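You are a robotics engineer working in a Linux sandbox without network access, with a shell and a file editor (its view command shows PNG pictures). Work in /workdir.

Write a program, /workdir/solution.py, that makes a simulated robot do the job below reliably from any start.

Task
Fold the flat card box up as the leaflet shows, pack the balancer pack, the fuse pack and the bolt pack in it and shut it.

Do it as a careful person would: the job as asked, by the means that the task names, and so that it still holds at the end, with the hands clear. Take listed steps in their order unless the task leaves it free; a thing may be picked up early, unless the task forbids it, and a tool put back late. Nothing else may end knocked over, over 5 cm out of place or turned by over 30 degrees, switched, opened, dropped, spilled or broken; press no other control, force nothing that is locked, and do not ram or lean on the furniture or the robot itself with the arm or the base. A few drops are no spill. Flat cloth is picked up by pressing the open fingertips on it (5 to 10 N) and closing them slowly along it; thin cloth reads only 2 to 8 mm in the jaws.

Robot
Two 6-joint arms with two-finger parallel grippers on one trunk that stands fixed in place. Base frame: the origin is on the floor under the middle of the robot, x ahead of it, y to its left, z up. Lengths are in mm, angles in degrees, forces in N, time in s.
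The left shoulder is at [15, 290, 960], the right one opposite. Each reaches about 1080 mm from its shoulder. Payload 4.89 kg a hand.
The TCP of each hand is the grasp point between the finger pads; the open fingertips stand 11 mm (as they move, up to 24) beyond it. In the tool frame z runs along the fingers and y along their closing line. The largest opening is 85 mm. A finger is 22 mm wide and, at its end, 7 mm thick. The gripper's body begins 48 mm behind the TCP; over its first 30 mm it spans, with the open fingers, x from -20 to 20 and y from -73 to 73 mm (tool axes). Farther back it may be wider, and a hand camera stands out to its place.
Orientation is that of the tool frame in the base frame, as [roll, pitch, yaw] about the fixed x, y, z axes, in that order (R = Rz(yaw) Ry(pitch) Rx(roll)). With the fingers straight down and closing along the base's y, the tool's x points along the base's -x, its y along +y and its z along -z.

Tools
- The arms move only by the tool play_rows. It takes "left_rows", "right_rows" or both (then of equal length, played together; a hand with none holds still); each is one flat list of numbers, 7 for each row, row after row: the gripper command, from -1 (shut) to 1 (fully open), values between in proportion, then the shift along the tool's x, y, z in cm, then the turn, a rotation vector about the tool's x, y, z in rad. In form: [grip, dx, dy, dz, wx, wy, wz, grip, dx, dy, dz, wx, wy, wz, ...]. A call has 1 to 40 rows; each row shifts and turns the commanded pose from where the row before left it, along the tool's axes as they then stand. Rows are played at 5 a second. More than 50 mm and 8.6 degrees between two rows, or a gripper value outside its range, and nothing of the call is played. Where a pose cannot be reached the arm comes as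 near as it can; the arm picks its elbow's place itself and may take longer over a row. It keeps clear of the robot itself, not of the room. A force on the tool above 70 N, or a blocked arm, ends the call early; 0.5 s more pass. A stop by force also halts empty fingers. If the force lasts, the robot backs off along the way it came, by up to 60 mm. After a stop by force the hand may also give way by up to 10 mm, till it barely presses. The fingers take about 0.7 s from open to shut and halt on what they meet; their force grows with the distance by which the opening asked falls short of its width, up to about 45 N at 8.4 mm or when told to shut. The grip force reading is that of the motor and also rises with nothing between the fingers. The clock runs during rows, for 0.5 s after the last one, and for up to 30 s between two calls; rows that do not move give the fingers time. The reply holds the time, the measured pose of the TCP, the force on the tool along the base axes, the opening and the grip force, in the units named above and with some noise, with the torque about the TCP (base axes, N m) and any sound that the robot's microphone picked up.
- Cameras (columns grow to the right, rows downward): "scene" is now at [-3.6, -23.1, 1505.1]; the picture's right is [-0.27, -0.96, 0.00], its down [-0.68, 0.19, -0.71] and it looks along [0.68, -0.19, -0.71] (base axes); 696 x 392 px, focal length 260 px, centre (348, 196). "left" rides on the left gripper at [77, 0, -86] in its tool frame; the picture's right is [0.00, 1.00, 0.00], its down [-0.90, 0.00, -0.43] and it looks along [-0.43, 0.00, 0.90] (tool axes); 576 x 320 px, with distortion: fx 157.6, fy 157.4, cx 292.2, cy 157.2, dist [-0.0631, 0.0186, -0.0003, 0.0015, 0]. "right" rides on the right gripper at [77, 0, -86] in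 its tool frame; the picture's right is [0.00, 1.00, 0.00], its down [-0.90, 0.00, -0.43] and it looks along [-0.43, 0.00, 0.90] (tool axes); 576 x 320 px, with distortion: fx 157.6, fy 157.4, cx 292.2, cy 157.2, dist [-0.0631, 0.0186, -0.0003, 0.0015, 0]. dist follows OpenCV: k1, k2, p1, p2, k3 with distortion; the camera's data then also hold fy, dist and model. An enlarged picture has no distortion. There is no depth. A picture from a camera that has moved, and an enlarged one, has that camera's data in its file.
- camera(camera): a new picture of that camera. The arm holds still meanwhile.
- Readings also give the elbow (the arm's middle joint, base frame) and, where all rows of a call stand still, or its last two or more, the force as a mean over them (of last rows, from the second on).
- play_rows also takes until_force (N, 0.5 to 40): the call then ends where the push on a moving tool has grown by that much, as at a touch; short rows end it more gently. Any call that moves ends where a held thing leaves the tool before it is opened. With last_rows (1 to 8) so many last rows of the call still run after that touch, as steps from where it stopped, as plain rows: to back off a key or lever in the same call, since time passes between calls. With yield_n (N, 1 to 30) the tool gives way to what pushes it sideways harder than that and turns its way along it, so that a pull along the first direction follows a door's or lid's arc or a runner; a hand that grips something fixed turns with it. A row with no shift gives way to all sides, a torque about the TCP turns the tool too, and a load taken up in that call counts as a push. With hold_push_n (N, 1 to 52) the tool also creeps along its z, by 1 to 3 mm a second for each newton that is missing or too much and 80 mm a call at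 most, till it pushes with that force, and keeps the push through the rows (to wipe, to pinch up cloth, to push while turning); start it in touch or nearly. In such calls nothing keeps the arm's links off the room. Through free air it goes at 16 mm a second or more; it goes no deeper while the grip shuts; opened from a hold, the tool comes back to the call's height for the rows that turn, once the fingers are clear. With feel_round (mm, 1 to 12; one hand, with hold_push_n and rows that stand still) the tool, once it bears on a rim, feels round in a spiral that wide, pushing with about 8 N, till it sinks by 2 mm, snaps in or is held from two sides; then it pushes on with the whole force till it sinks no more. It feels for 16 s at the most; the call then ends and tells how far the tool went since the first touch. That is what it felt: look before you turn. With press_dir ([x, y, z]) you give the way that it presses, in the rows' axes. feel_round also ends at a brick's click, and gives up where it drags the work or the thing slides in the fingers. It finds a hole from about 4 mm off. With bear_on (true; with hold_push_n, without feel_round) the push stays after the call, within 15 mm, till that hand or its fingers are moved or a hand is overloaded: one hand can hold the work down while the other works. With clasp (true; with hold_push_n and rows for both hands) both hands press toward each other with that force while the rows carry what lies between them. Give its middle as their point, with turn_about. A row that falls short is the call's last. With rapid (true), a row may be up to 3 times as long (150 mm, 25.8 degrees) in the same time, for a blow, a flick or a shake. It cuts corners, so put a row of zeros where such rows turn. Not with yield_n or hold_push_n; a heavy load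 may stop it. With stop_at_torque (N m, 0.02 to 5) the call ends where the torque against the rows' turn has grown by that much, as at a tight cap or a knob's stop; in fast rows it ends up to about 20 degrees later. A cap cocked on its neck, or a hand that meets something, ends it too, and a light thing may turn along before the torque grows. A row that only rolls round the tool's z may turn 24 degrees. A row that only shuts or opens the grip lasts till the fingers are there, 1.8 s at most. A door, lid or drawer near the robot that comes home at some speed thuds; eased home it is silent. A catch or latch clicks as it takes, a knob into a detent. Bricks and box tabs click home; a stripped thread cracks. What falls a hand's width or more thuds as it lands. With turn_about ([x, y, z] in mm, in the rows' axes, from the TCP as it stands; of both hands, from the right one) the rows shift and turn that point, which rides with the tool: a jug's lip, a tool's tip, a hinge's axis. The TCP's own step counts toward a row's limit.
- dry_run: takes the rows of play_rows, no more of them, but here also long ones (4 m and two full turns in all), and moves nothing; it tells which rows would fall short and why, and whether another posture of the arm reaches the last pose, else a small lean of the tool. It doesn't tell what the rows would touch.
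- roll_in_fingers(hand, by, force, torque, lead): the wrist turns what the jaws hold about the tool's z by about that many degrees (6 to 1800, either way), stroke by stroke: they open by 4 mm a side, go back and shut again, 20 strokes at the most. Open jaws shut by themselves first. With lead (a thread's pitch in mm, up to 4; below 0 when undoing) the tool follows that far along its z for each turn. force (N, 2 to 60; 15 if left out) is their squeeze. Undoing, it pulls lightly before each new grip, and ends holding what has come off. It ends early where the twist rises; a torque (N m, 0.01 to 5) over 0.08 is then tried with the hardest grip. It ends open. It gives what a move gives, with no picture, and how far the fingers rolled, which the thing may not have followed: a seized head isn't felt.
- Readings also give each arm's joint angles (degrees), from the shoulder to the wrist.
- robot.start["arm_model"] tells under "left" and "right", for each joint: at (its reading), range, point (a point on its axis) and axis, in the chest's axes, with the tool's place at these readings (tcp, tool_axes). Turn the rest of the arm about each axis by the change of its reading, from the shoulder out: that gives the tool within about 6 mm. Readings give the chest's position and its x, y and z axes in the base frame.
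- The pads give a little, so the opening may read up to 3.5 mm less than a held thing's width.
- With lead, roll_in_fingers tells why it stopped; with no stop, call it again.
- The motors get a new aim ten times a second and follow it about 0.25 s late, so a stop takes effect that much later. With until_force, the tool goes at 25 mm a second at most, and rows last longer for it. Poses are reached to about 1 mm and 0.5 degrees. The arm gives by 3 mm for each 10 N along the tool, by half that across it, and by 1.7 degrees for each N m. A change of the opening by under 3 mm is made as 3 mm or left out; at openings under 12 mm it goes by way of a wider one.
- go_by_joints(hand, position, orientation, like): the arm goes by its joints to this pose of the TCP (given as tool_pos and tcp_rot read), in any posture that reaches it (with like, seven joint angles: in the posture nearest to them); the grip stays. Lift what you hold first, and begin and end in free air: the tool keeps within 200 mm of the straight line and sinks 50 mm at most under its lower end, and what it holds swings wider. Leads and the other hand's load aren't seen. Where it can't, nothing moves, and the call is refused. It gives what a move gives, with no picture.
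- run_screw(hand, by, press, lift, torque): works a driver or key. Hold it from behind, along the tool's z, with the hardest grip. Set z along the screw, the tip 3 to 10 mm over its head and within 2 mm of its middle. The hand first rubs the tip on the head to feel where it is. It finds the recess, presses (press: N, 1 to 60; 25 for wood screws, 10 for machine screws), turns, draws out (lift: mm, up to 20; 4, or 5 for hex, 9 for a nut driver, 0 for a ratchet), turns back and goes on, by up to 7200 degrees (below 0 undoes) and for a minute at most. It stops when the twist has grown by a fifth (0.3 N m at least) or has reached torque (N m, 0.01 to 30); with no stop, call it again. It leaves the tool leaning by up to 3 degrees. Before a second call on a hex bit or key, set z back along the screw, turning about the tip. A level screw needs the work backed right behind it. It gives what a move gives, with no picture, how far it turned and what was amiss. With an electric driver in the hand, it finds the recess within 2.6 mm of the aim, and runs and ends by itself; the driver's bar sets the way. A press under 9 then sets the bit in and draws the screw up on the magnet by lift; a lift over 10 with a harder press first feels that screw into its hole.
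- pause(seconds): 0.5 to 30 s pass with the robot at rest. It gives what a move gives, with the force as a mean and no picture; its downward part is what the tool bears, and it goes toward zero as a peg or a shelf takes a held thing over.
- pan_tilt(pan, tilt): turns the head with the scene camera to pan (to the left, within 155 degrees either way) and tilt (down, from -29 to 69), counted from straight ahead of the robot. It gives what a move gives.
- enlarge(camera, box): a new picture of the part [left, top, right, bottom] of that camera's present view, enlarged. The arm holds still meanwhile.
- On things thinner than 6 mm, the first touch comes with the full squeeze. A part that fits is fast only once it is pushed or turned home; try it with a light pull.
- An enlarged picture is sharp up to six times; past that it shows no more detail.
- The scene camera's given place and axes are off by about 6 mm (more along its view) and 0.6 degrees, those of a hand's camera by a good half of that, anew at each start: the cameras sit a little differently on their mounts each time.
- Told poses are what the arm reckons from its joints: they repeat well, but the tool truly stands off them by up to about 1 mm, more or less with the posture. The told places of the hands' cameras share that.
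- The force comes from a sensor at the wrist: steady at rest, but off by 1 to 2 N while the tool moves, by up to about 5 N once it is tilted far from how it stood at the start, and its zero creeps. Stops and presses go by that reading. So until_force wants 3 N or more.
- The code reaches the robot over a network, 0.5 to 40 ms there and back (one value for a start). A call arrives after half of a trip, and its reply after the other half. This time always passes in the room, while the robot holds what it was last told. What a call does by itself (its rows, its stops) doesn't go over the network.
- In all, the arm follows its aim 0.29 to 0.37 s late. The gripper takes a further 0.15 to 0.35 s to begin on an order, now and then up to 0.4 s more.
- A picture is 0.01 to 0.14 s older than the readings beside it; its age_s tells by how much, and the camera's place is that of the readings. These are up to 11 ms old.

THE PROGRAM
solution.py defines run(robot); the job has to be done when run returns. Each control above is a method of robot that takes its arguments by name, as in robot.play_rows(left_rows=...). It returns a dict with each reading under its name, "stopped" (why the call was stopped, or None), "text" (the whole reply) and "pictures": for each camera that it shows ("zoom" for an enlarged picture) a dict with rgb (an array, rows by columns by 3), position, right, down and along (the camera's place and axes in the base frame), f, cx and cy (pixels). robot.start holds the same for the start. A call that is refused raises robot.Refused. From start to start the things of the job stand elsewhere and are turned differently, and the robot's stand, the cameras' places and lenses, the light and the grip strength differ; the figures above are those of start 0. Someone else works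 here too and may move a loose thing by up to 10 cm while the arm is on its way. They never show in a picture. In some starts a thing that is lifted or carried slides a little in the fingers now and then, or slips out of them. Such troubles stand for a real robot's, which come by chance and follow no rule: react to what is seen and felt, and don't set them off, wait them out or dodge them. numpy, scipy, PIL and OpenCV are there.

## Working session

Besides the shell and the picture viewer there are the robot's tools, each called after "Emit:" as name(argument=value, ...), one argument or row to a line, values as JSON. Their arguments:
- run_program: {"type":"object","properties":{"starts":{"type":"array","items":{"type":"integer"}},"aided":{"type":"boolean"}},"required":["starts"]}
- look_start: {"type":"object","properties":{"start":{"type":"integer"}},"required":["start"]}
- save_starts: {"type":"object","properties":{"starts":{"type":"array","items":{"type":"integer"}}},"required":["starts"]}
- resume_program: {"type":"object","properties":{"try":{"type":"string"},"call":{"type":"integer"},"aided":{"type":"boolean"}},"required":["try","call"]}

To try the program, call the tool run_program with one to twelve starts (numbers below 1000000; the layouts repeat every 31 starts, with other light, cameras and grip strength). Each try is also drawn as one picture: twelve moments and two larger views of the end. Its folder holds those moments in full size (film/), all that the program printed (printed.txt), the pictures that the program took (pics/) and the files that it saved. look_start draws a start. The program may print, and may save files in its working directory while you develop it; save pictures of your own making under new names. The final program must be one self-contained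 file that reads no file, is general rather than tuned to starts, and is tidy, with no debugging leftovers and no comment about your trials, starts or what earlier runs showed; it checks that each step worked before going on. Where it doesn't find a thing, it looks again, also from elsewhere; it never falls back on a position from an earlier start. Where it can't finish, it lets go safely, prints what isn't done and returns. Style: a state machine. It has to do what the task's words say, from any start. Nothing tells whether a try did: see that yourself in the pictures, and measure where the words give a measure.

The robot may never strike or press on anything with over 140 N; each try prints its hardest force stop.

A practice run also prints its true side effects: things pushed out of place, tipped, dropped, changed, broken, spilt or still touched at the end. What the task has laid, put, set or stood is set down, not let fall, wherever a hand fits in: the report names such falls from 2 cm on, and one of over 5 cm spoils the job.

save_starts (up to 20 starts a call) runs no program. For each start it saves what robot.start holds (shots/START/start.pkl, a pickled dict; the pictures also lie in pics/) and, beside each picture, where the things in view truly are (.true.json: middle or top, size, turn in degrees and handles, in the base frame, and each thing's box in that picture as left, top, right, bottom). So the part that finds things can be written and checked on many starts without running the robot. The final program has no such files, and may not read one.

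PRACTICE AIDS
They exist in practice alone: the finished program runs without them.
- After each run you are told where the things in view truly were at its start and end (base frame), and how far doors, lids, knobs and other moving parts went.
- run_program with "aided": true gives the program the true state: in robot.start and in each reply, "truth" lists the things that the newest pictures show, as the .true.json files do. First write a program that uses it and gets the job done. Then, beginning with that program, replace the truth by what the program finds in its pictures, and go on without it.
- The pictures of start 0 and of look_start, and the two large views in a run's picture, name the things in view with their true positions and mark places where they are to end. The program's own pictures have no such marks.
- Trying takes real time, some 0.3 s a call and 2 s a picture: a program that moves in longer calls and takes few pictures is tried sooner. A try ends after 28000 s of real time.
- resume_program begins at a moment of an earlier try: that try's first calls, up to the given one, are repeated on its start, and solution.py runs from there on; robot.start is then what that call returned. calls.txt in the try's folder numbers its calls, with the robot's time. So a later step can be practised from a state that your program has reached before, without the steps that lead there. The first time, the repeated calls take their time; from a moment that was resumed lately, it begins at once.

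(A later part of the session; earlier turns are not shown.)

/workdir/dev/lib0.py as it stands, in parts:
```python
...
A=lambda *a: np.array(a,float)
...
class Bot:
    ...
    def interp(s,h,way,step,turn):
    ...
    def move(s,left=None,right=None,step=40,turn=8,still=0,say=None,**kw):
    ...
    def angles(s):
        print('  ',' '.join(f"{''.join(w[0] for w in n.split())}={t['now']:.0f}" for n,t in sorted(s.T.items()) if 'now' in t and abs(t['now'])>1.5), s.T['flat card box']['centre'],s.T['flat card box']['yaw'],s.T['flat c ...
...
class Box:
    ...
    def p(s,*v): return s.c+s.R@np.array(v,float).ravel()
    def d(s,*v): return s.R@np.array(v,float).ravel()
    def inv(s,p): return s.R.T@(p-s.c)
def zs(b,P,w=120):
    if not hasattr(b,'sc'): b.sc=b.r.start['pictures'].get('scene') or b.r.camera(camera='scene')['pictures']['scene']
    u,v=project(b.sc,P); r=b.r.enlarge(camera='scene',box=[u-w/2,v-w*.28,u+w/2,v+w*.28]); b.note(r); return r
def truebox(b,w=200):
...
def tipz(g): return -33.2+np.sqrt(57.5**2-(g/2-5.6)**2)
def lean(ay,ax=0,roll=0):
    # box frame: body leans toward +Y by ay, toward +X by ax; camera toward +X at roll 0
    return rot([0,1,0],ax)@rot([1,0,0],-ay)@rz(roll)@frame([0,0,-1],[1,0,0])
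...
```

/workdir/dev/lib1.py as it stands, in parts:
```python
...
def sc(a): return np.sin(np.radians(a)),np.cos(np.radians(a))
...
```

```bash
cd /workdir && cat dev/lib1.py && cat dev/e8.py && cat dev/e9.py && cat mont.py pr.sh ortho.py && ls tries* runs* 2>/dev/null | head -30; nproc; free -g
```

```text
X,Y,Z=np.eye(3)
def sc(a): return np.sin(np.radians(a)),np.cos(np.radians(a))
def release(b,h,dz=100):
    p=b.meas(h)[0]; b.sync(h)
    b.move(**{h:[(p+A(0,0,25),None),(p+A(0,0,dz+17),None)]},step=25,still=3); b.sync(h)
def paddle(out,cam,side,under):
    """x-face toward the panel. cam=+1: camera outward. side: lean vector along the hinge (deg). returns R, contact point (tool frame)"""
    R=frame(-Z,out*cam)
    if np.linalg.norm(side): R=rot(np.cross(Z,side),np.linalg.norm(side))@R
    c=A(-11*cam,low(R)[1],24)
    return rot(np.cross(Z,out),under)@R,c
def pry(b,B,h,hinge,out,L,cam,side,amax=45,table=True):
    R,c=paddle(out,cam,side,0); R=B.R@R; o=R@c
    def at(u,w): return (B.p(hinge+out*u+Z*(1.5+w))-o,R,0)
    b.move(**{h:[at(L+10,100),at(L+10,8)]},still=1)
    b.move(**{h:[at(L+10,-8)]},step=2,until_force=3)
    z0=B.inv(b.cmd[h][0]+o)[2]
    o=o-A(0,0,z0-.5)
    u0=L-6
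    b.move(**{h:[at(u0,-1.5)]},step=4,still=2,say='edge')
    def arc(a,r):
        s,c=sc(a); return at(r*c+1.5*s,r*s-1.5*c)
    b.move(**{h:[arc(a,u0) for a in np.linspace(0,amax,int(np.radians(amax)*L/5)+2)]},say='pry')
    b.move(**{h:[arc(a,u0+2) for a in np.linspace(amax,amax*.55,4)]+[arc(amax*.5,L+14)]})
def fold(b,B,h,hinge,out,L,cam,side,under,a0,a1,lap=13,back=True,high=True,wait=0):
    R,c=paddle(out,cam,side,under); R=B.R@R; o=R@c
    def at(u,w): return (B.p(hinge+out*u+Z*(1.5+w))-o,R,0)
    su,cu=sc(under)
    def uw(a):
        s,c=sc(a)
        if a<90-under: return A(L*c+1.5*s-lap*su,L*s-1.5*c-lap*cu)
        return A((L-lap)*c+1.5*s,(L-lap)*s-1.5*c)
    w0=uw(a0)[1]
    b.move(**{h:([at(L+10,100)] if high else [])+[at(L+10,w0)]})
    n=int(np.radians(a1-a0)*L/7)+2
    b.move(**{h:[at(*uw(a)) for a in np.linspace(a0,a1,n)]},step=8,still=2,say='fold')
    zs(b,B.p(hinge),140); b.angles()
    while wait>0: b.r.pause(seconds=min(30,wait)); wait-=30
    if back: b.move(**{h:[at(*uw(a)) for a in np.linspace(a1,.565*a1-20,8)]+[at(L+10,uw(.565*a1-20)[1])]})
    zs(b,B.p(hinge),140); b.angles()
def ear(b,B,h,sx,sy,R,a1=142,r=42,z=16):
    H=A(91.4*sx,70.7*sy,z); pts=np.array([[x,y,zz] for x,y,zz in ((11,6.5,24),(7,12.5,17)) for x in (x,-x) for y in (y,-y)])-A(0,0,24)
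    Q,l=reach(h,B.p(H+A(50*sx,r*sy,70)),B.R@R); R=B.R.T@Q; print('lean',l)
    pts=pts@R.T
    def at(a,dz=0,gap=0):
        s,c=sc(a); e=A(-sx*s,sy*c,0); n=A(sx*c,sy*s,0)
        p=H+e*r+n*(1.5+gap-(pts@n).min())+Z*dz
        return (B.p(p-R[:,2]*24),B.R@R,0)
    b.move(**{h:[at(0,70,38),at(0,0,38)]})
    b.move(**{h:[at(a) for a in np.linspace(0,a1,20)]},step=9,still=2,say='ear')
    zs(b,B.p(H),140); b.angles()
    b.r.pause(seconds=4)
    b.move(**{h:[at(a) for a in np.linspace(a1,65,8)]+[at(65,70)]})
def ik(h,p,R):
    m=1 if h=='left' else -1
    W=p-242*R[:,2]-A(60,420*m,960)
    az=np.arctan2(W[1],W[0])+m*np.arcsin(134/np.hypot(W[0],W[1]))
    e=A(np.cos(az),np.sin(az),0); n=np.cross(Z,e)
    a5=unit(np.cross(R[:,2],n))
    w=W-100*a5; d=np.hypot(w@e,w[2])
    roll=np.degrees(np.arctan2(np.cross(-a5,R[:,0])@-R[:,2],-a5@R[:,0]))*m
    return d,roll,np.degrees(np.arccos(R[:,2]@n))
def reach(h,tip,R,lim=798):
    ax=np.cross(tip-A(60,420 if h=='left' else -420,960),Z)
    for a in range(60):
        Q=rot(ax,a)@R
        if ik(h,tip-24*Q[:,2],Q)[0]<lim: break
    return Q,a
def run(robot):
    b=Bot(robot)
    B=truebox(b)
    R=lean(0)
    hold(b,B,'right',(0,20),R,85,5)
    G=Box((685,-200),180)
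    p,Q=b.cmd['right']
    b.move(right=[(G.p(B.inv(p)),G.R@R)],step=20,still=2,say='drag')
    up(b,'right',20);up(b,'right',100,(-50,-150,0))
    B=truebox(b)
    bear(b,B,'left',(0,-35),lean(-35),0,40)
    fold(b,B,'right',A(91.4,35,0),X,55,1,Y*30,35,-5,152,wait=4)
    up(b,'right',60)
    pry(b,B,'right',A(-91.4,-10,0),-X,55,-1,Y*30,55)
    fold(b,B,'right',A(-91.4,35,0),-X,55,-1,Y*30,0,17,152,high=False,wait=4)
    up(b,'right',60); B=truebox(b)
    ear(b,B,'right',-1,1,lean(0))
    ear(b,B,'right',1,1,lean(0))
    b.move(right=[(B.p(0,200,150),None)]); B=truebox(b)
    release(b,'left')
    b.move(left=[(B.p(0,-150,130),B.R@lean(0))])
    bear(b,B,'right',(0,50),lean(38),0,30)
    ear(b,B,'left',-1,-1,lean(0))
    ear(b,B,'left',1,-1,lean(0))
    b.move(left=[(B.p(0,-210,130),None)]); B=truebox(b)
def run(robot):
    b=Bot(robot); b.T['flat card box']={'centre':(697,-217,741)}
    B=truebox(b)
    ear(b,B,'left',-1,-1,lean(0),146)
    ear(b,B,'left',1,-1,lean(0),146)
    b.move(left=[(B.p(0,-210,130),None)]); B=truebox(b)
    pry(b,B,'left',A(0,-74.1,0),-Y,116,-1,Y*0,30)
    B=truebox(b)
import sys,glob,os
from PIL import Image, ImageDraw
# mont.py RUN cols [scale] [first last]
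d=sorted(glob.glob(f'/workdir/runs/{sys.argv[1]}*'))[-1] if sys.argv[1]!='-' else sorted(glob.glob('/workdir/runs/*'))[-1]
cols=int(sys.argv[2]); W=int(sys.argv[3]) if len(sys.argv)>3 else 576
fs=[f for f in sorted(glob.glob(d+'/pics/*.png')) if not os.path.basename(f).startswith('000')]
if len(sys.argv)>4: fs=eval('fs['+sys.argv[4]+']') if ':' in sys.argv[4] else [fs[int(i)] for i in sys.argv[4].split(',')]
H=int(W*0.56); o=Image.new('RGB',(W*cols,H*((len(fs)+cols-1)//cols)))
for k,f in enumerate(fs):
    im=Image.open(f).convert('RGB').resize((W,H),Image.LANCZOS); ImageDraw.Draw(im).text((3,3),os.path.basename(f)[:-4],fill=(255,0,0)); o.paste(im,((k%cols)*W,(k//cols)*H))
o.save('/workdir/v/m.png'); print(d,len(fs))
#!/bin/bash
cd /workdir; cat $(ls -d runs/*|tail -1)/printed.txt | grep -v 'STOP stopped in row.*changed by as much' | cut -c1-${1:-260}
import numpy as np, cv2, pickle, json
from PIL import Image
def loadpic(p):
    d=json.load(open(p.replace('.png','.json'))); d['rgb']=np.array(Image.open(p).convert('RGB')); return d
def project(pic,P):
    d=np.asarray(P,float)-pic['position']
    z=d@np.array(pic['along']); x=d@np.array(pic['right'])/z; y=d@np.array(pic['down'])/z
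    if pic.get('dist') is not None:
        k1,k2,p1,p2,k3=pic['dist']; r=x*x+y*y; g=1+k1*r+k2*r*r+k3*r**3
        x,y=x*g+2*p1*x*y+p2*(r+2*x*x), y*g+p1*(r+2*y*y)+2*p2*x*y
    return np.stack([pic['cx']+pic['f']*x,pic['cy']+pic.get('fy',pic['f'])*y],-1)
def ortho(pic,x0,x1,y0,y1,s,z=740):
    X,Y=np.meshgrid(np.arange(x1,x0,-s),np.arange(y1,y0,-s),indexing='ij')
    uv=project(pic,np.stack([X,Y,X*0+z],-1)).astype(np.float32)-0.5
    return cv2.remap(pic['rgb'],uv[...,0],uv[...,1],cv2.INTER_LINEAR)
if __name__=='__main__':
    t=[]
    for s in range(20):
        st=pickle.load(open(f'shots/{s}/start.pkl','rb'))
        o=ortho(st['pictures']['scene'],450,1300,-1000,400,3).copy()
        for x in range(500,1300,100): cv2.line(o,(0,(1300-x)//3),(8,(1300-x)//3),(255,255,0)); cv2.putText(o,str(x),(10,(1300-x)//3+3),0,0.3,(0,0,0))
        for y in range(-900,400,100): cv2.line(o,((400-y)//3,276),((400-y)//3,284),(255,255,0)); cv2.putText(o,str(y//100),((400-y)//3-5,272),0,0.3,(255,255,0))
        cv2.putText(o,str(s),(60,20),0,0.6,(255,0,0))
        t.append(o)
    Image.fromarray(np.vstack([np.hstack(t[i*4:i*4+4]) for i in range(5)])).save('v/ortho.png')
runs:
002_start0
003_start9
004_start9
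005_start9
006_start9
007_start9
008_start9
009_start9
010_start9
011_start9
012_start9
013_start9
014_start9
015_start9
016_start9
2
               total        used        free      shared  buff/cache   available
Mem:               3           0           3           0           0           3
Swap:              0           0           0
```

```bash
cd /workdir && ls runs/015_start9 runs/016_start9 runs/016_start9/* start0 start0/pics v | head -100; cat runs/015_start9/calls.txt | tail -25 | cut -c1-150
```

```text
runs/016_start9/calls.txt
runs/016_start9/film.png
runs/016_start9/printed.txt
runs/016_start9/solution.py

runs/015_start9:
calls.txt
film
film.png
pics
printed.txt
solution.py

runs/016_start9:
calls.txt
film
film.png
pics
printed.txt
solution.py

runs/016_start9/film:
00_100s.png
01_110s.png
02_110s.png
03_117s.png
04_125s.png
05_125s.png
06_132s.png
07_132s.png
08_140s.png
09_145s.png
10_145s.png
11_147s.png

runs/016_start9/pics:
085_scene.json
085_scene.png
086_zoom.json
086_zoom.png
088_zoom.json
088_zoom.png

start0:
pics

start0/pics:
000_left.json
000_left.png
000_right.json
000_right.png
000_scene.json
000_scene.png

v:
leaf.png
m.png
ortho.png
starts0.png
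starts1.png
41 93.0 s enlarge
42 95.3 s play_rows
43 97.0 s play_rows
44 99.7 s play_rows
45 101.0 s play_rows
46 101.1 s camera
47 101.1 s enlarge
48 103.0 s play_rows
49 109.9 s play_rows
50 109.9 s enlarge
51 114.4 s pause
52 117.1 s play_rows
53 119.2 s play_rows
54 125.1 s play_rows
55 125.2 s enlarge
56 129.7 s pause
57 132.4 s play_rows
58 133.9 s play_rows
59 134.0 s enlarge
60 137.9 s play_rows
61 139.8 s play_rows
62 141.7 s play_rows
63 145.2 s play_rows
64 146.9 s play_rows
65 147.0 s enlarge
```

View /workdir/start0/pics/000_scene.png

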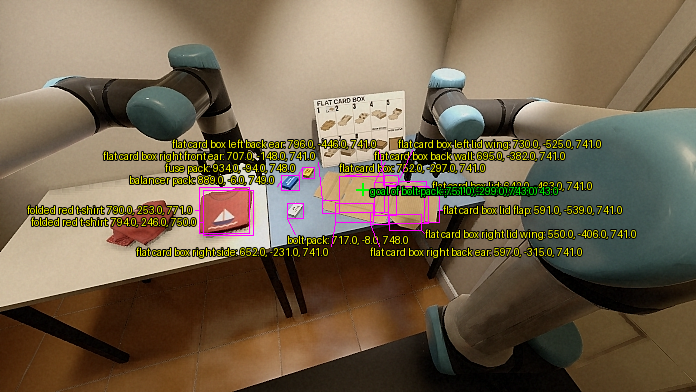

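View /workdir/v/leaf.png

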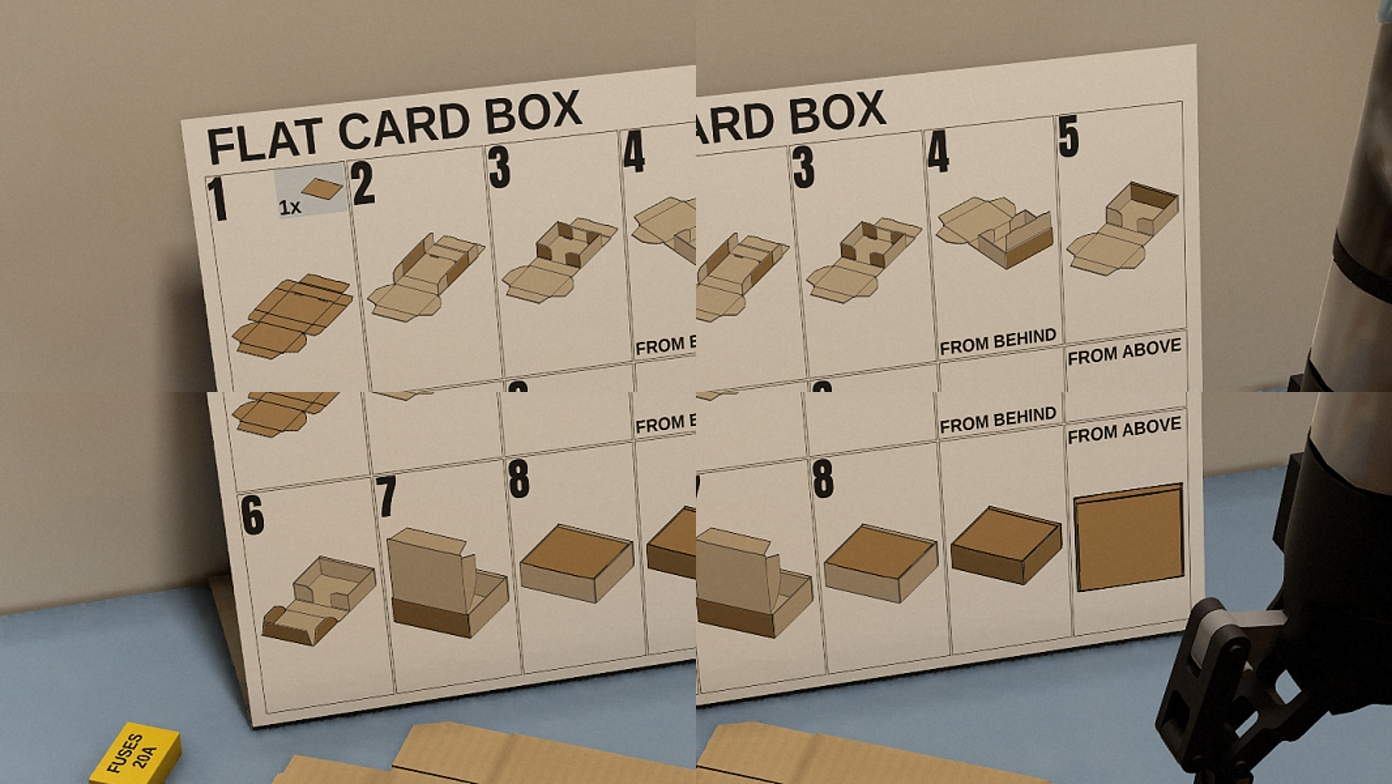

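View /workdir/runs/015_start9/film.png

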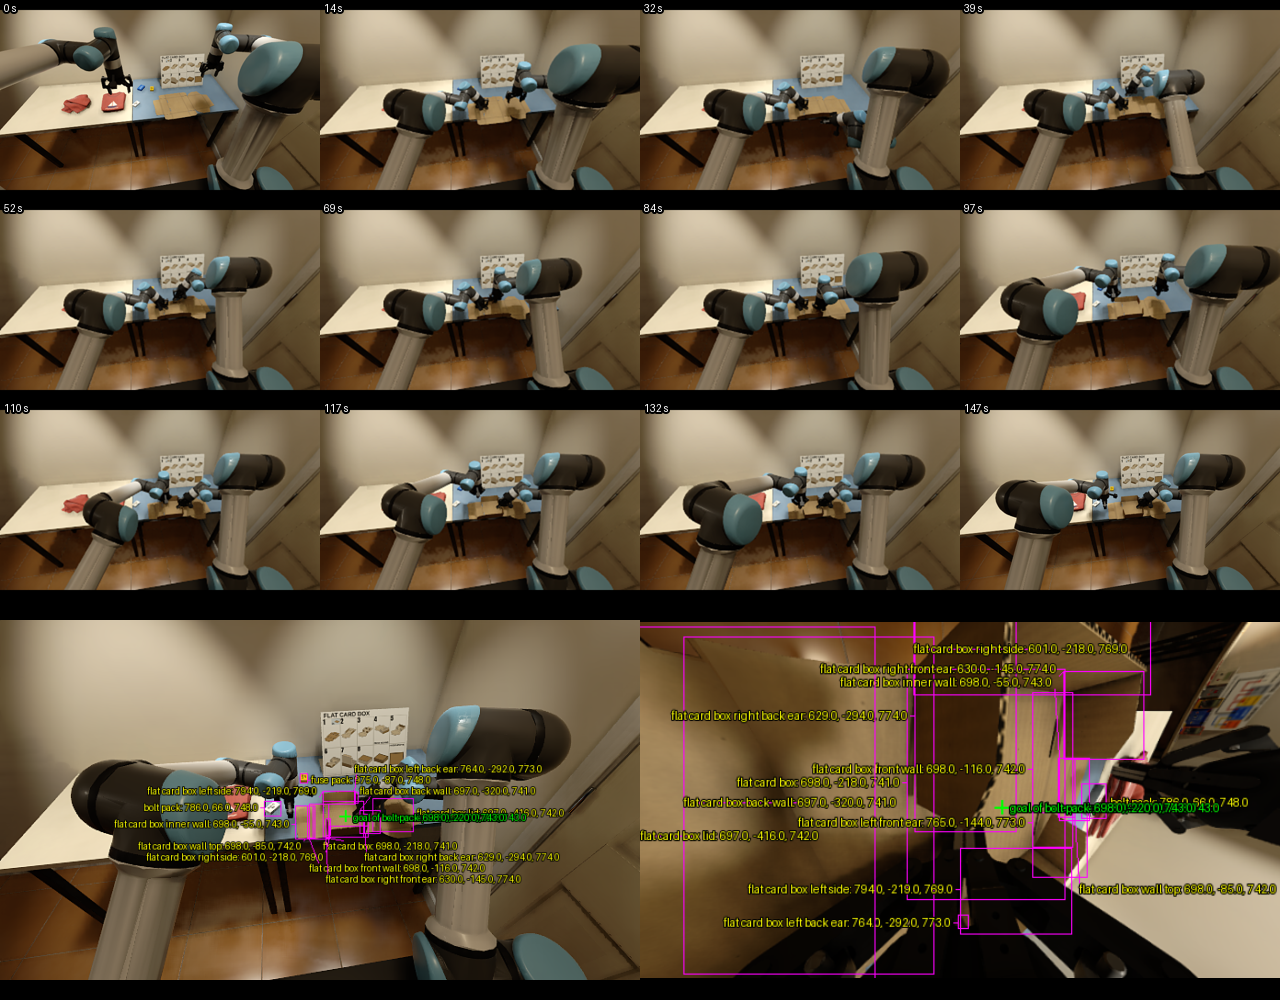

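View /workdir/v/ortho.png

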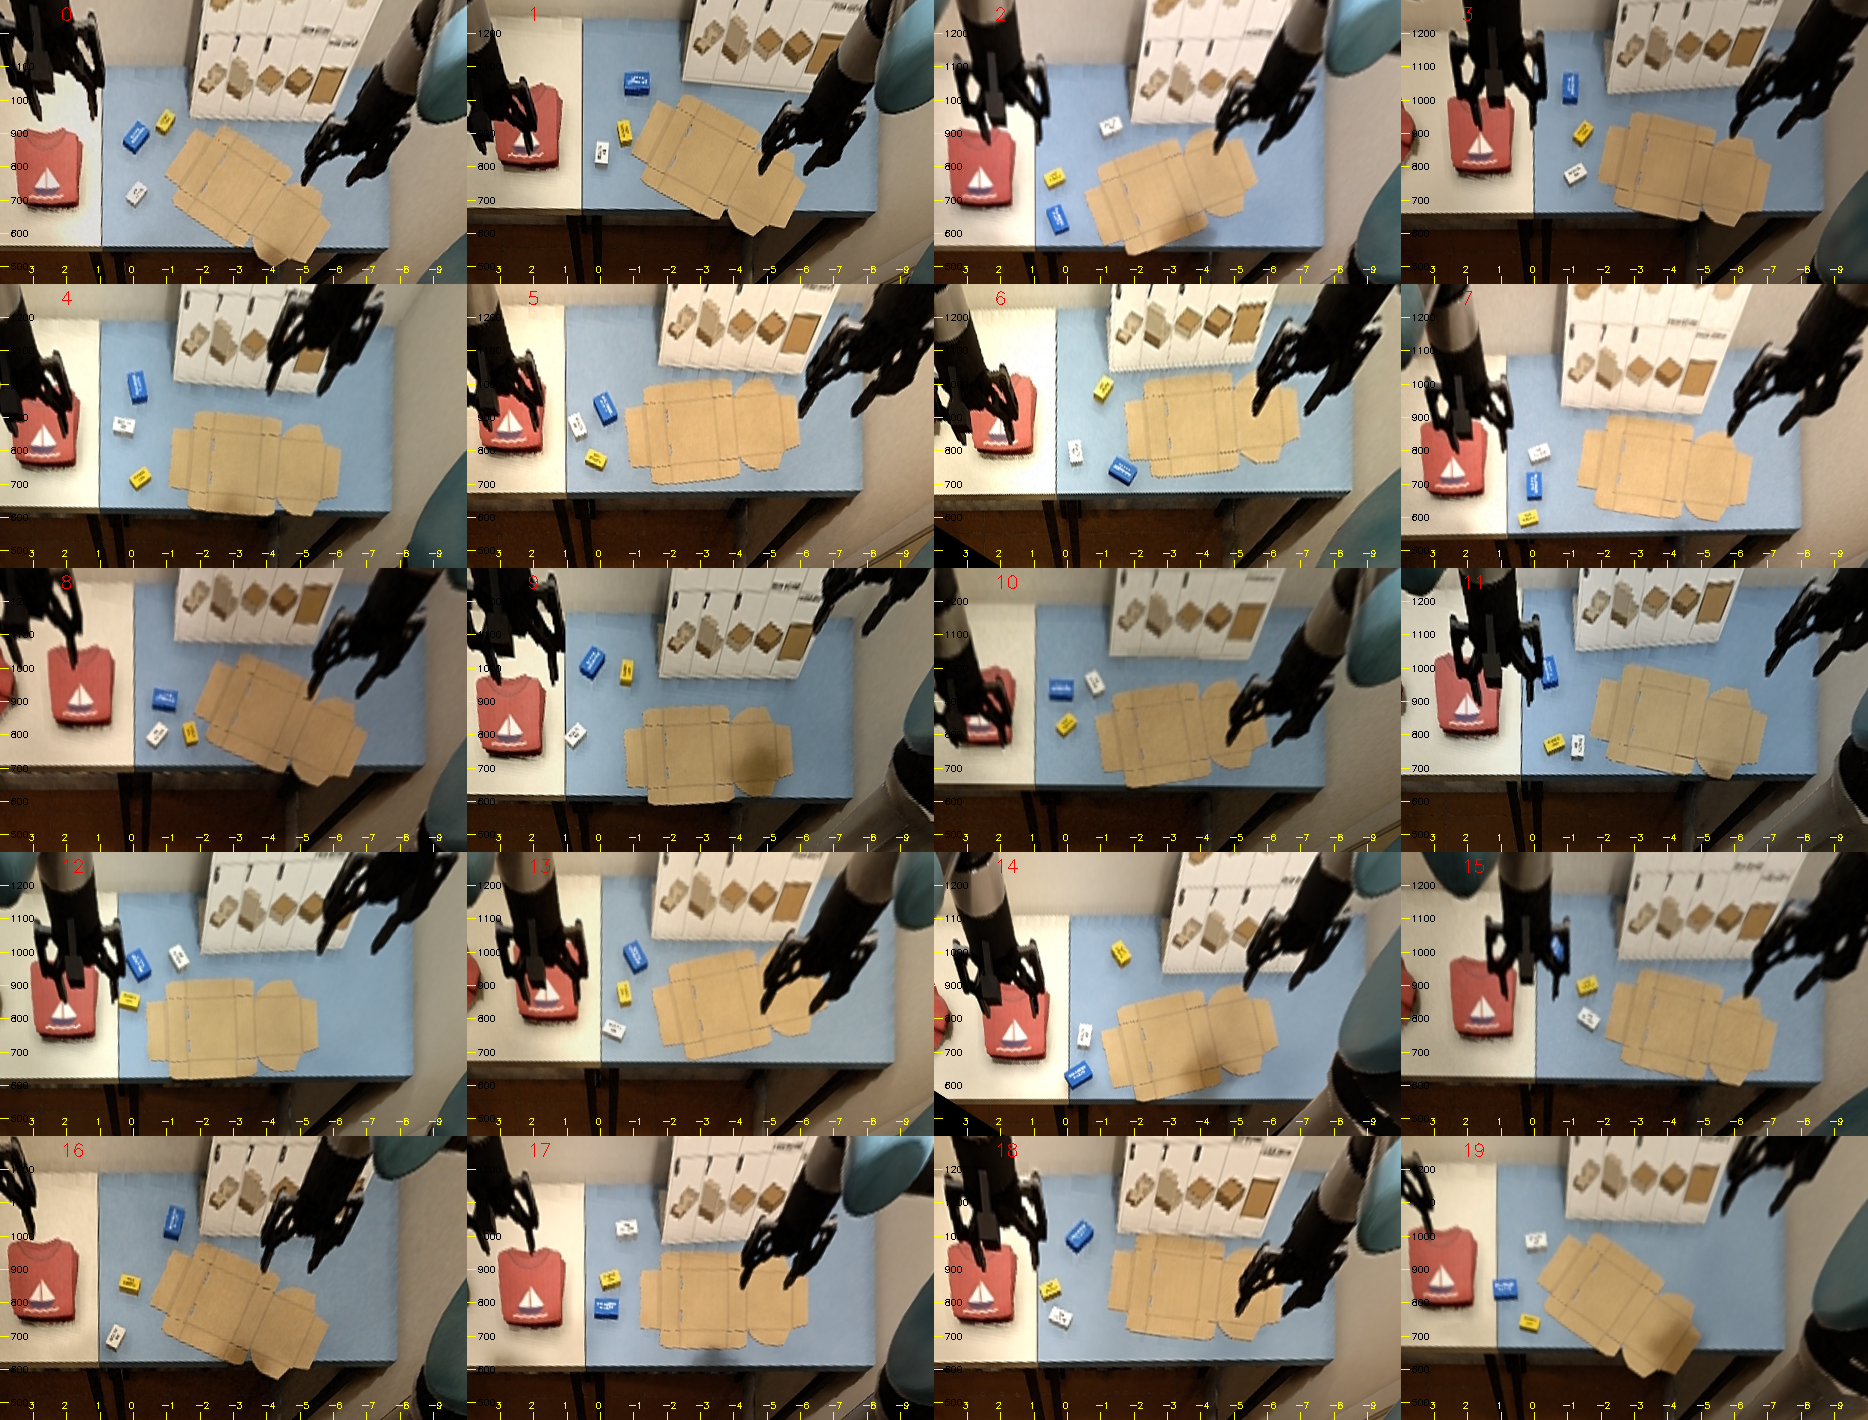

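```bash
cd /workdir && cat > dev/e10.py <<'EOF'
def run(robot):
    b=Bot(robot); b.T['flat card box']={'centre':(697,-217,741)}
    B=truebox(b)
    h='left'; R=B.R@lean(0); o=R@A(0,0,24)+B.d(0,6.5,0)
    hinge=A(0,-132.5,0); out=-Y; L=57.5
    def at(u,w): return (B.p(hinge+out*u+Z*(1.5+w))-o,R,0)
    b.move(**{h:[at(L+10,100),at(L+10,8)]},still=1)
    b.move(**{h:[at(L+10,-8)]},step=2,until_force=3)
    z0=B.inv(b.cmd[h][0]+o)[2]; o=o-A(0,0,z0-.5)
    b.move(**{h:[at(L-6,-1.5)]},step=4,still=2,say='edge')
    def arc(a,r):
        s,c=sc(a); return at(r*c+1.5*s,r*s-1.5*c)
    for a in range(0,80,20):
        b.move(**{h:[arc(x,L-6) for x in np.linspace(a,a+20,5)]},say='pry')
        zs(b,B.p(hinge),120); b.angles()
    b.r.pause(seconds=2)
    b.move(**{h:[arc(a,L-3) for a in np.linspace(80,45,6)]+[arc(40,L+14)]},still=3)
    zs(b,B.p(hinge),120); b.angles()
    print(b.T['inner wall'],b.T['wall top'],b.T['front wall'])
EOF
cat dev/lib0.py dev/lib1.py dev/e10.py > solution.py
```

```text
(no output)
```

Emit:
resume_program(
  try="015_start9",
  call=59,
  aided=true,
)

```text
start 9: the program ran to its end; ended at 152 s after 16 calls; force stops 0; side effects: spares box is still touched; picture: runs/017_start9/film.png
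truly, at the start (base frame, mm): flat card box middle [741.0, -273.0, 741.0], turned -177.0 degrees; balancer pack middle [1004.0, 16.0, 749.0], turned 147.0 degrees; flat card box inside top [741.0, -275.0, 743.0], turned -177.0 degrees; fuse pack middle [975.0, -87.0, 748.0], turned -7.0 degrees; bolt pack middle [786.0, 66.0, 748.0], turned -43.0 degrees; flat card box right lid wing middle [646.0, -481.0, 741.0], turned to 0.0 degrees (shut 90.0, open 0.0); flat card box right back ear middle [628.0, -380.0, 741.0], turned to 0.0 degrees (shut 90.0, open 0.0); flat card box lid middle [753.0, -471.0, 741.0], turned to -0.0 degrees (shut 90.0, open 0.0); flat card box back wall middle [747.0, -375.0, 741.0], turned to -0.0 degrees (shut 90.0, open 0.0); flat card box lid flap middle [759.0, -563.0, 741.0], turned to 0.0 degrees (shut 90.0, open 0.0); flat card box right side middle [622.0, -280.0, 741.0], turned to -0.0 degrees (shut 90.0, open 0.0); flat card box left lid wing middle [861.0, -468.0, 741.0], turned to 0.0 degrees (shut 90.0, open 0.0); flat card box left back ear middle [866.0, -366.0, 741.0], turned to 0.0 degrees (shut 90.0, open 0.0); flat card box left side middle [860.0, -266.0, 741.0], turned to -0.0 degrees (shut 90.0, open 0.0); flat card box right front ear middle [616.0, -181.0, 741.0], turned to -0.0 degrees (shut 90.0, open 0.0); flat card box front wall middle [735.0, -172.0, 741.0], turned to -0.0 degrees (shut 90.0, open 0.0)
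truly, at the end (base frame, mm): flat card box middle [698.0, -218.0, 741.0], turned 180.0 degrees; balancer pack middle [1004.0, 16.0, 749.0], turned 147.0 degrees; flat card box inside top [698.0, -220.0, 743.0], turned 180.0 degrees; fuse pack middle [975.0, -87.0, 748.0], turned -7.0 degrees; bolt pack middle [786.0, 66.0, 748.0], turned -43.0 degrees; flat card box back wall middle [697.0, -320.0, 741.0], turned to 0.0 degrees (shut 90.0, open 0.0); flat card box inner wall middle [699.0, -61.0, 761.0], turned to 5.0 degrees (shut 90.0, open 0.0); flat card box left back ear middle [764.0, -292.0, 773.0], turned to 84.4 degrees (shut 90.0, open 0.0); flat card box right back ear middle [629.0, -294.0, 774.0], turned to 79.2 degrees (shut 90.0, open 0.0); flat card box wall top middle [699.0, -86.0, 743.0], turned to 30.2 degrees (shut 90.0, open 0.0); flat card box left side middle [794.0, -219.0, 769.0], turned to 80.5 degrees (shut 90.0, open 0.0); flat card box right side middle [601.0, -218.0, 769.0], turned to 79.8 degrees (shut 90.0, open 0.0); flat card box front wall middle [698.0, -117.0, 741.0], turned to -0.0 degrees (shut 90.0, open 0.0); flat card box lid middle [696.0, -417.0, 741.0], turned to -0.0 degrees (shut 90.0, open 0.0); flat card box right front ear middle [631.0, -145.0, 774.0], turned to 85.0 degrees (shut 90.0, open 0.0); flat card box left front ear middle [765.0, -145.0, 773.0], turned to 83.1 degrees (shut 90.0, open 0.0)
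truly, parts that move: flat card box right lid wing turns from 90 (shut) to 0 (open) degrees: 0 at the start, 0 to 0 on the way, 0 at the end; flat card box right back ear turns from 90 (shut) to 0 (open) degrees: 0 at the start, 0 to 79.2 on the way, 79.2 at the end; flat card box lid turns from 90 (shut) to 0 (open) degrees: -0 at the start, -0 to -0 on the way, -0 at the end; flat card box back wall turns from 90 (shut) to 0 (open) degrees: -0 at the start, -0 to -0 on the way, 0 at the end; flat card box lid flap turns from 90 (shut) to 0 (open) degrees: 0 at the start, 0 to 0 on the way, 0 at the end; flat card box right side turns from 90 (shut) to 0 (open) degrees: -0 at the start, -0 to 90 on the way, 79.8 at the end; flat card box left lid wing turns from 90 (shut) to 0 (open) degrees: 0 at the start, 0 to 0 on the way, 0 at the end; flat card box left back ear turns from 90 (shut) to 0 (open) degrees: 0 at the start, 0 to 84.4 on the way, 84.4 at the end
   lbe=84 lfe=83 ls=80 rbe=79 rfe=85 rs=80 [697.0, -218.0, 741.0] 180.0 0
edge left t 139.6 p [697.7 -24.1 764.1] err [-0.3  3.4  0.5] F [-1.1 10.6  3.6] w 0.0
pry left t 141.3 p [697.7 -26.5 780.9] err [-0.2  3.6 -0.4] F [-0.5 10.4  0.8] w 0.0
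   fw=3 iw=6 lbe=84 lfe=83 ls=80 rbe=79 rfe=85 rs=80 wt=6 [698.0, -218.0, 741.0] 180.0 0
pry left t 143.1 p [698.  -35.2 797.8] err [0.1 3.4 0.7] F [-0.2 11.4  3.2] w 0.0
   iw=15 lbe=84 lfe=83 ls=80 rbe=79 rfe=85 rs=80 wt=19 [698.0, -218.0, 741.0] 180.0 0
pry left t 144.8 p [698.  -49.2 811.3] err [0.2 2.8 2.3] F [-1.9  8.9  6.7] w 0.0
   iw=16 lbe=84 lfe=83 ls=80 rbe=79 rfe=85 rs=80 wt=40 [698.0, -218.0, 741.0] 180.0 0
pry left t 146.6 p [697.8 -66.9 820.5] err [0.  1.7 4.9] F [-2.   6.6 11.1] w 0.0
   iw=16 lbe=84 lfe=83 ls=80 rbe=79 rfe=85 rs=80 wt=59 [698.0, -218.0, 741.0] 180.0 0
   iw=5 lbe=84 lfe=83 ls=80 rbe=79 rfe=85 rs=80 wt=30 [698.0, -218.0, 741.0] 180.0 0
{'name': 'flat card box inner wall', 'centre': [699.0, -61.0, 761.0], 'handles': [[699.0, -46.0, 772.0]], 'moves': 'turns', 'axis': [1.0, -0.01, 0.0], 'pivot': [699.0, -83.0, 745.0], 'now': 5.0, 'shut_open': [90.0, 0.0]} {'name': 'flat card box wall top', 'centre': [699.0, -86.0, 743.0], 'moves': 'turns', 'axis': [1.0, -0.01, 0.0], 'pivot': [699.0, -89.0, 741.0], 'now': 30.2, 'shut_open': [90.0, 0.0]} {'name': 'flat card box front wall', 'centre': [698.0, -117.0, 741.0], 'moves': 'turns', 'axis': [1.0, -0.01, 0.0], 'pivot': [698.0, -144.0, 742.0], 'now': -0.0, 'shut_open': [90.0, 0.0]}
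```

```bash
cd /workdir && tail -3 runs/017_start9/calls.txt && cat > dev/e11.py <<'EOF'
def run(robot):
    b=Bot(robot); b.T['flat card box']={'centre':(697,-217,741)}
    B=truebox(b)
    h='left'
    def look(): zs(b,B.p(0,-90,40),110); b.angles()
    def inner(y,z,l,g=0):
        R=B.R@lean(-l); s,c=sc(l)
        return (B.p(0,y-g/2*c,z-g/2*s)-R[:,2]*tipz(g),R,g)
    def outer(y,z,l,g):
        s,c=sc(l); return inner(y+g*c,z+g*s,l,g)
    def arc(a,l,r=88):
        s,c=sc(a); return inner(-74.1-r*c,1.5+r*s,l)
    b.move(left=[inner(-200,40,50),inner(-190,10,50),arc(6,50)],step=10,still=1,say='under'); look()
    for a0,a1 in ((6,40),(40,75),(75,108)):
        b.move(left=[arc(a,np.interp(a,[40,108],[50,25])) for a in np.linspace(a0,a1,8)],step=10,still=1,say='raise'); look()
    y,z=-74.1+88*sc(18)[0],1.5+88*sc(18)[1]
    b.move(left=[inner(y+g/8,z-g/8,25,g) for g in np.linspace(0,44,8)],still=2,say='open'); look()
    b.move(left=[outer(-81,45,25,44),outer(-77,35,20,44)],step=4,still=2,say='down'); look()
    b.move(left=[outer(-76,22,0,44)],step=4,turn=3,still=2,say='down2'); look()
    for g0,g1 in ((44,28),(28,16),(16,10)):
        b.move(left=[outer(-76,22,0,g) for g in np.linspace(g0,g1,4)],still=3,say='close'); look(); print(b.last['left_gripper_force'])
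EOF
cat dev/lib0.py dev/lib1.py dev/e11.py > solution.py
```

```text
73 149.2 s pause
74 151.9 s play_rows
75 151.9 s enlarge
```

Emit:
resume_program(
  try="017_start9",
  call=75,
  aided=true,
)

```text
start 9: the program ran to its end; ended at 178 s after 22 calls; force stops 0; side effects: spares box is still touched; spares box front is still touched; spares box inner is still touched; picture: runs/018_start9/film.png
truly, at the start (base frame, mm): flat card box middle [741.0, -273.0, 741.0], turned -177.0 degrees; balancer pack middle [1004.0, 16.0, 749.0], turned 147.0 degrees; flat card box inside top [741.0, -275.0, 743.0], turned -177.0 degrees; fuse pack middle [975.0, -87.0, 748.0], turned -7.0 degrees; bolt pack middle [786.0, 66.0, 748.0], turned -43.0 degrees; flat card box right lid wing middle [646.0, -481.0, 741.0], turned to 0.0 degrees (shut 90.0, open 0.0); flat card box right back ear middle [628.0, -380.0, 741.0], turned to 0.0 degrees (shut 90.0, open 0.0); flat card box lid middle [753.0, -471.0, 741.0], turned to -0.0 degrees (shut 90.0, open 0.0); flat card box back wall middle [747.0, -375.0, 741.0], turned to -0.0 degrees (shut 90.0, open 0.0); flat card box lid flap middle [759.0, -563.0, 741.0], turned to 0.0 degrees (shut 90.0, open 0.0); flat card box right side middle [622.0, -280.0, 741.0], turned to -0.0 degrees (shut 90.0, open 0.0); flat card box left lid wing middle [861.0, -468.0, 741.0], turned to 0.0 degrees (shut 90.0, open 0.0); flat card box left back ear middle [866.0, -366.0, 741.0], turned to 0.0 degrees (shut 90.0, open 0.0); flat card box left side middle [860.0, -266.0, 741.0], turned to -0.0 degrees (shut 90.0, open 0.0); flat card box right front ear middle [616.0, -181.0, 741.0], turned to -0.0 degrees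 (shut 90.0, open 0.0); flat card box front wall middle [735.0, -172.0, 741.0], turned to -0.0 degrees (shut 90.0, open 0.0)
truly, at the end (base frame, mm): flat card box middle [698.0, -218.0, 741.0], turned 180.0 degrees; balancer pack middle [1004.0, 16.0, 749.0], turned 147.0 degrees; flat card box inside top [698.0, -219.0, 743.0], turned 180.0 degrees; bolt pack middle [786.0, 66.0, 748.0], turned -43.0 degrees; flat card box wall top middle [698.0, -147.0, 798.0], turned to 56.1 degrees (shut 90.0, open 0.0); flat card box inner wall middle [698.0, -151.0, 773.0], turned to 119.8 degrees (shut 90.0, open 0.0); flat card box front wall middle [698.0, -144.0, 769.0], turned to 90.4 degrees (shut 90.0, open 0.0); flat card box back wall middle [697.0, -319.0, 741.0], turned to 0.0 degrees (shut 90.0, open 0.0); flat card box left front ear middle [761.0, -147.0, 770.0], turned to 89.9 degrees (shut 90.0, open 0.0); flat card box left back ear middle [761.0, -291.0, 770.0], turned to 84.4 degrees (shut 90.0, open 0.0); flat card box right front ear middle [635.0, -147.0, 770.0], turned to 89.9 degrees (shut 90.0, open 0.0); flat card box right back ear middle [634.0, -294.0, 770.0], turned to 79.2 degrees (shut 90.0, open 0.0); flat card box left side middle [790.0, -218.0, 769.0], turned to 87.6 degrees (shut 90.0, open 0.0); flat card box right side middle [605.0, -217.0, 769.0], turned to 87.6 degrees (shut 90.0, open 0.0); flat card box lid middle [697.0, -416.0, 741.0], turned to -0.0 degrees (shut 90.0, open 0.0); flat card box left lid wing middle [805.0, -419.0, 742.0], turned to 0.0 degrees (shut 90.0, open 0.0)
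truly, parts that move: flat card box right lid wing turns from 90 (shut) to 0 (open) degrees: 0 at the start, 0 to 0 on the way, 0 at the end; flat card box right back ear turns from 90 (shut) to 0 (open) degrees: 0 at the start, 0 to 79.2 on the way, 79.2 at the end; flat card box lid turns from 90 (shut) to 0 (open) degrees: -0 at the start, -0 to -0 on the way, -0 at the end; flat card box back wall turns from 90 (shut) to 0 (open) degrees: -0 at the start, -0 to -0 on the way, 0 at the end; flat card box lid flap turns from 90 (shut) to 0 (open) degrees: 0 at the start, 0 to 0 on the way, 0 at the end; flat card box right side turns from 90 (shut) to 0 (open) degrees: -0 at the start, -0 to 87.6 on the way, 87.6 at the end; flat card box left lid wing turns from 90 (shut) to 0 (open) degrees: 0 at the start, 0 to 0 on the way, 0 at the end; flat card box left back ear turns from 90 (shut) to 0 (open) degrees: 0 at the start, 0 to 84.4 on the way, 84.4 at the end
   iw=5 lbe=84 lfe=83 ls=80 rbe=79 rfe=85 rs=80 wt=30 [698.0, -218.0, 741.0] 180.0 0
under left t 155.7 p [700.5 -38.2 766.6] err [ 0.7 -0.2  0.5] F [ 0.3 -3.4 -1.4] w 0.0
   fw=2 iw=5 lbe=84 lfe=83 ls=80 rbe=79 rfe=85 rs=80 wt=32 [698.0, -218.0, 741.0] 180.0 0
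raise left t 158.3 p [699.5 -57.7 814.2] err [-0.1  0.4  0.7] F [ 0.4 -2.  -2.5] w 0.0
   fw=19 iw=10 lbe=84 lfe=83 ls=80 rbe=79 rfe=85 rs=80 wt=49 [698.0, -218.0, 741.0] 180.0 0
raise left t 160.8 p [ 699.6 -105.7  846.9] err [0.5 0.9 1.2] F [ 0.9 -0.9 -0.7] w 0.0
   fw=48 iw=11 lbe=84 lfe=83 ls=80 rbe=79 rfe=85 rs=80 wt=52 [698.0, -218.0, 741.0] 180.0 0
raise left t 163.4 p [ 699.2 -160.9  847.9] err [0.6 0.  0.9] F [-0.9 -1.   0.6] w 0.0
   fw=80 iw=11 lbe=84 lfe=87 ls=80 rbe=79 rfe=87 rs=80 wt=53 [698.0, -218.0, 741.0] 180.0 0
open left t 166.1 p [ 699.3 -147.2  832.4] err [0.6 0.2 2.1] F [-0.7 -2.4  3.6] w 44.7
   fw=86 iw=14 lbe=84 lfe=90 ls=80 rbe=79 rfe=91 rs=80 wt=49 [698.0, -218.0, 741.0] 180.0 0
down left t 169.1 p [ 699.3 -154.7  808.3] err [ 0.7 -0.5  5.2] F [ 0.7 -3.3  6.9] w 45.6
   fw=89 iw=60 lbe=84 lfe=93 ls=82 rbe=79 rfe=94 rs=82 wt=40 [698.0, -218.0, 741.0] 180.0 0
down2 left t 172.3 p [ 699.2 -164.2  790.6] err [ 0.7 -0.2  6.7] F [-1.4  1.2  9.6] w 49.2
   fw=89 iw=96 lbe=84 lfe=90 ls=84 rbe=79 rfe=90 rs=84 wt=39 [698.0, -218.0, 741.0] 180.0 0
close left t 174.6 p [ 699.6 -156.4  790.9] err [ 1.  -0.4  5.2] F [ 0.5 -0.6  6.5] w 28.8
   fw=89 iw=103 lbe=84 lfe=90 ls=86 rbe=79 rfe=90 rs=86 wt=45 [698.0, -218.0, 741.0] 180.0 0
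2.3
   TXT ['stopped in row 1 (left hand): the held thing left the tool; the commanded pose is now the measured one']
close left t 175.6 p [ 699.4 -156.6  789.5] err [0. 0. 0.] F [-1.   0.5 -0.1] w 28.8
   fw=89 iw=102 lbe=84 lfe=90 ls=86 rbe=79 rfe=90 rs=86 wt=47 [698.0, -218.0, 741.0] 180.0 0
2.6
close left t 178.4 p [ 698.6 -147.6  786.2] err [-0.1 -0.6 -0.1] F [ 1.4 -4.3  0.4] w 11.1
   fw=90 iw=120 lbe=84 lfe=90 ls=88 rbe=79 rfe=90 rs=88 wt=56 [698.0, -218.0, 741.0] 180.0 0
3.3
```

```bash
cd /workdir && python3 mont.py - 4 450 1: && tail -24 runs/018_start9/calls.txt
```

```text
/workdir/runs/018_start9 12
74 151.9 s play_rows
75 151.9 s enlarge
76 152.0 s camera
77 152.0 s enlarge
78 155.7 s play_rows
79 155.8 s enlarge
80 158.3 s play_rows
81 158.3 s enlarge
82 160.8 s play_rows
83 160.9 s enlarge
84 163.4 s play_rows
85 163.4 s enlarge
86 166.1 s play_rows
87 166.2 s enlarge
88 169.1 s play_rows
89 169.1 s enlarge
90 172.3 s play_rows
91 172.3 s enlarge
92 174.6 s play_rows
93 174.6 s enlarge
94 175.6 s play_rows
95 175.7 s enlarge
96 178.4 s play_rows
97 178.5 s enlarge
```

View /workdir/v/m.png

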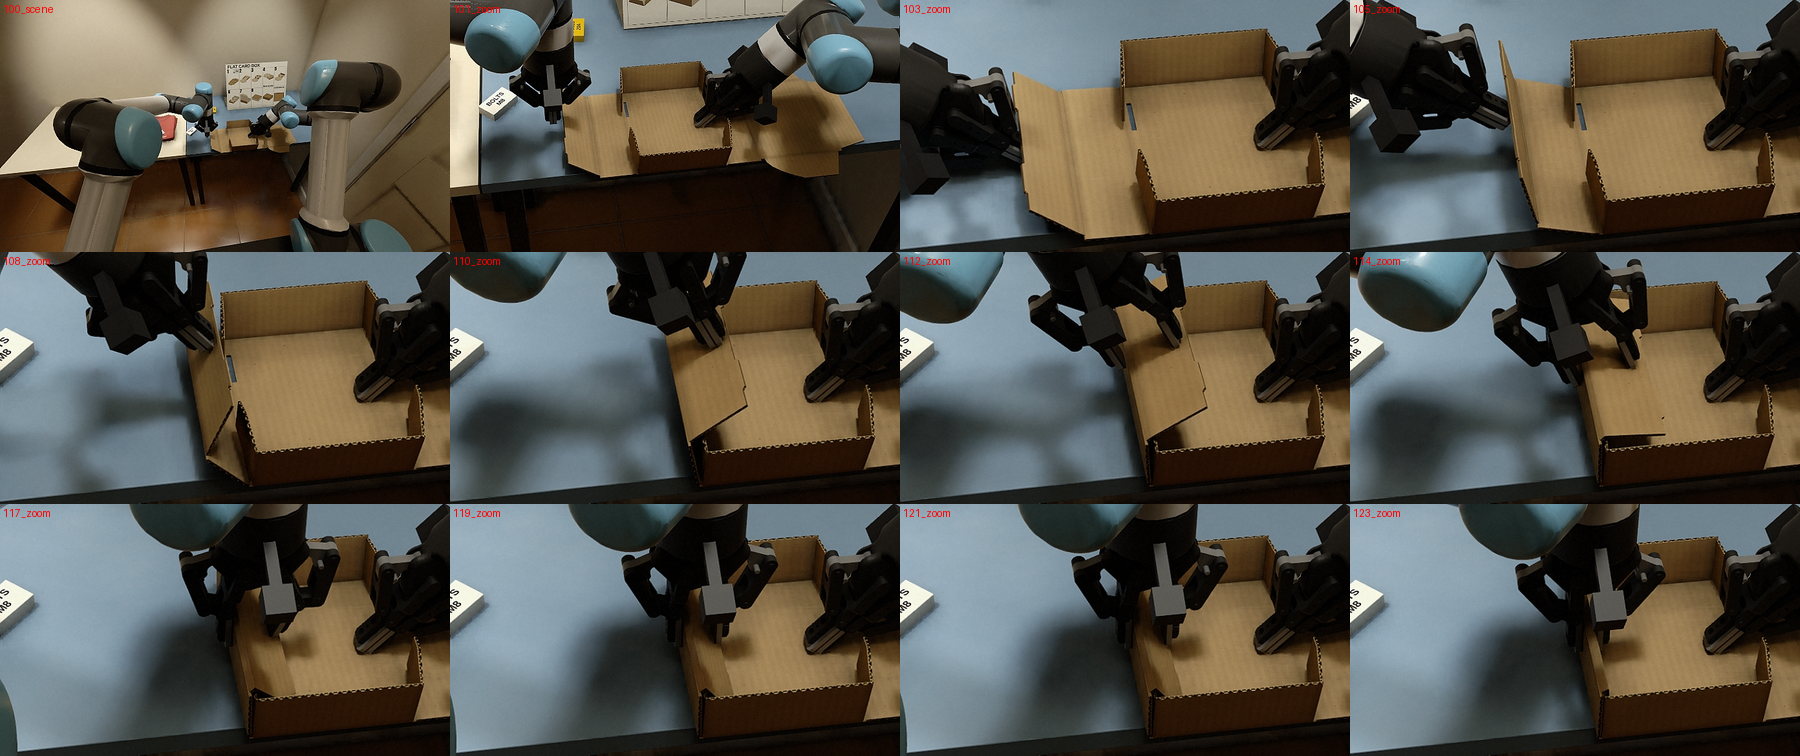

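```bash
cd /workdir && cat > dev/e12.py <<'EOF'
def run(robot):
    b=Bot(robot); b.T['flat card box']={'centre':(697,-217,741)}
    print(robot.start['text']); print(robot.start.keys())
    B=truebox(b)
    h='left'
    def look(): zs(b,B.p(0,-90,40),110); b.angles()
    def inner(y,z,l,g=0):
        R=B.R@lean(-l); s,c=sc(l)
        return (B.p(0,y-g/2*c,z-g/2*s)-R[:,2]*tipz(g),R,g)
    def outer(y,z,l,g):
        s,c=sc(l); return inner(y+g*c,z+g*s,l,g)
    b.move(left=[outer(-77,22,0,g) for g in np.linspace(11,30,4)],still=4,say='open'); look()
    b.move(left=[outer(-76,22,0,g) for g in np.linspace(30,10,4)],still=4,say='close'); look()
    b.move(left=[(None,None,3)],still=4,say='squeeze'); look(); print(b.last['text'])
    p=b.cmd[h][0]
    for d in (3,6,9,12):
        b.move(left=[(p-Z*d,None)],step=2,still=2,say='push'); look()
    print(b.last['text'])
    b.move(left=[outer(-77,22,0,g) for g in np.linspace(14,30,4)],still=4,say='open'); look()
EOF
cat dev/lib0.py dev/lib1.py dev/e12.py > solution.py
```

```text
(no output)
```

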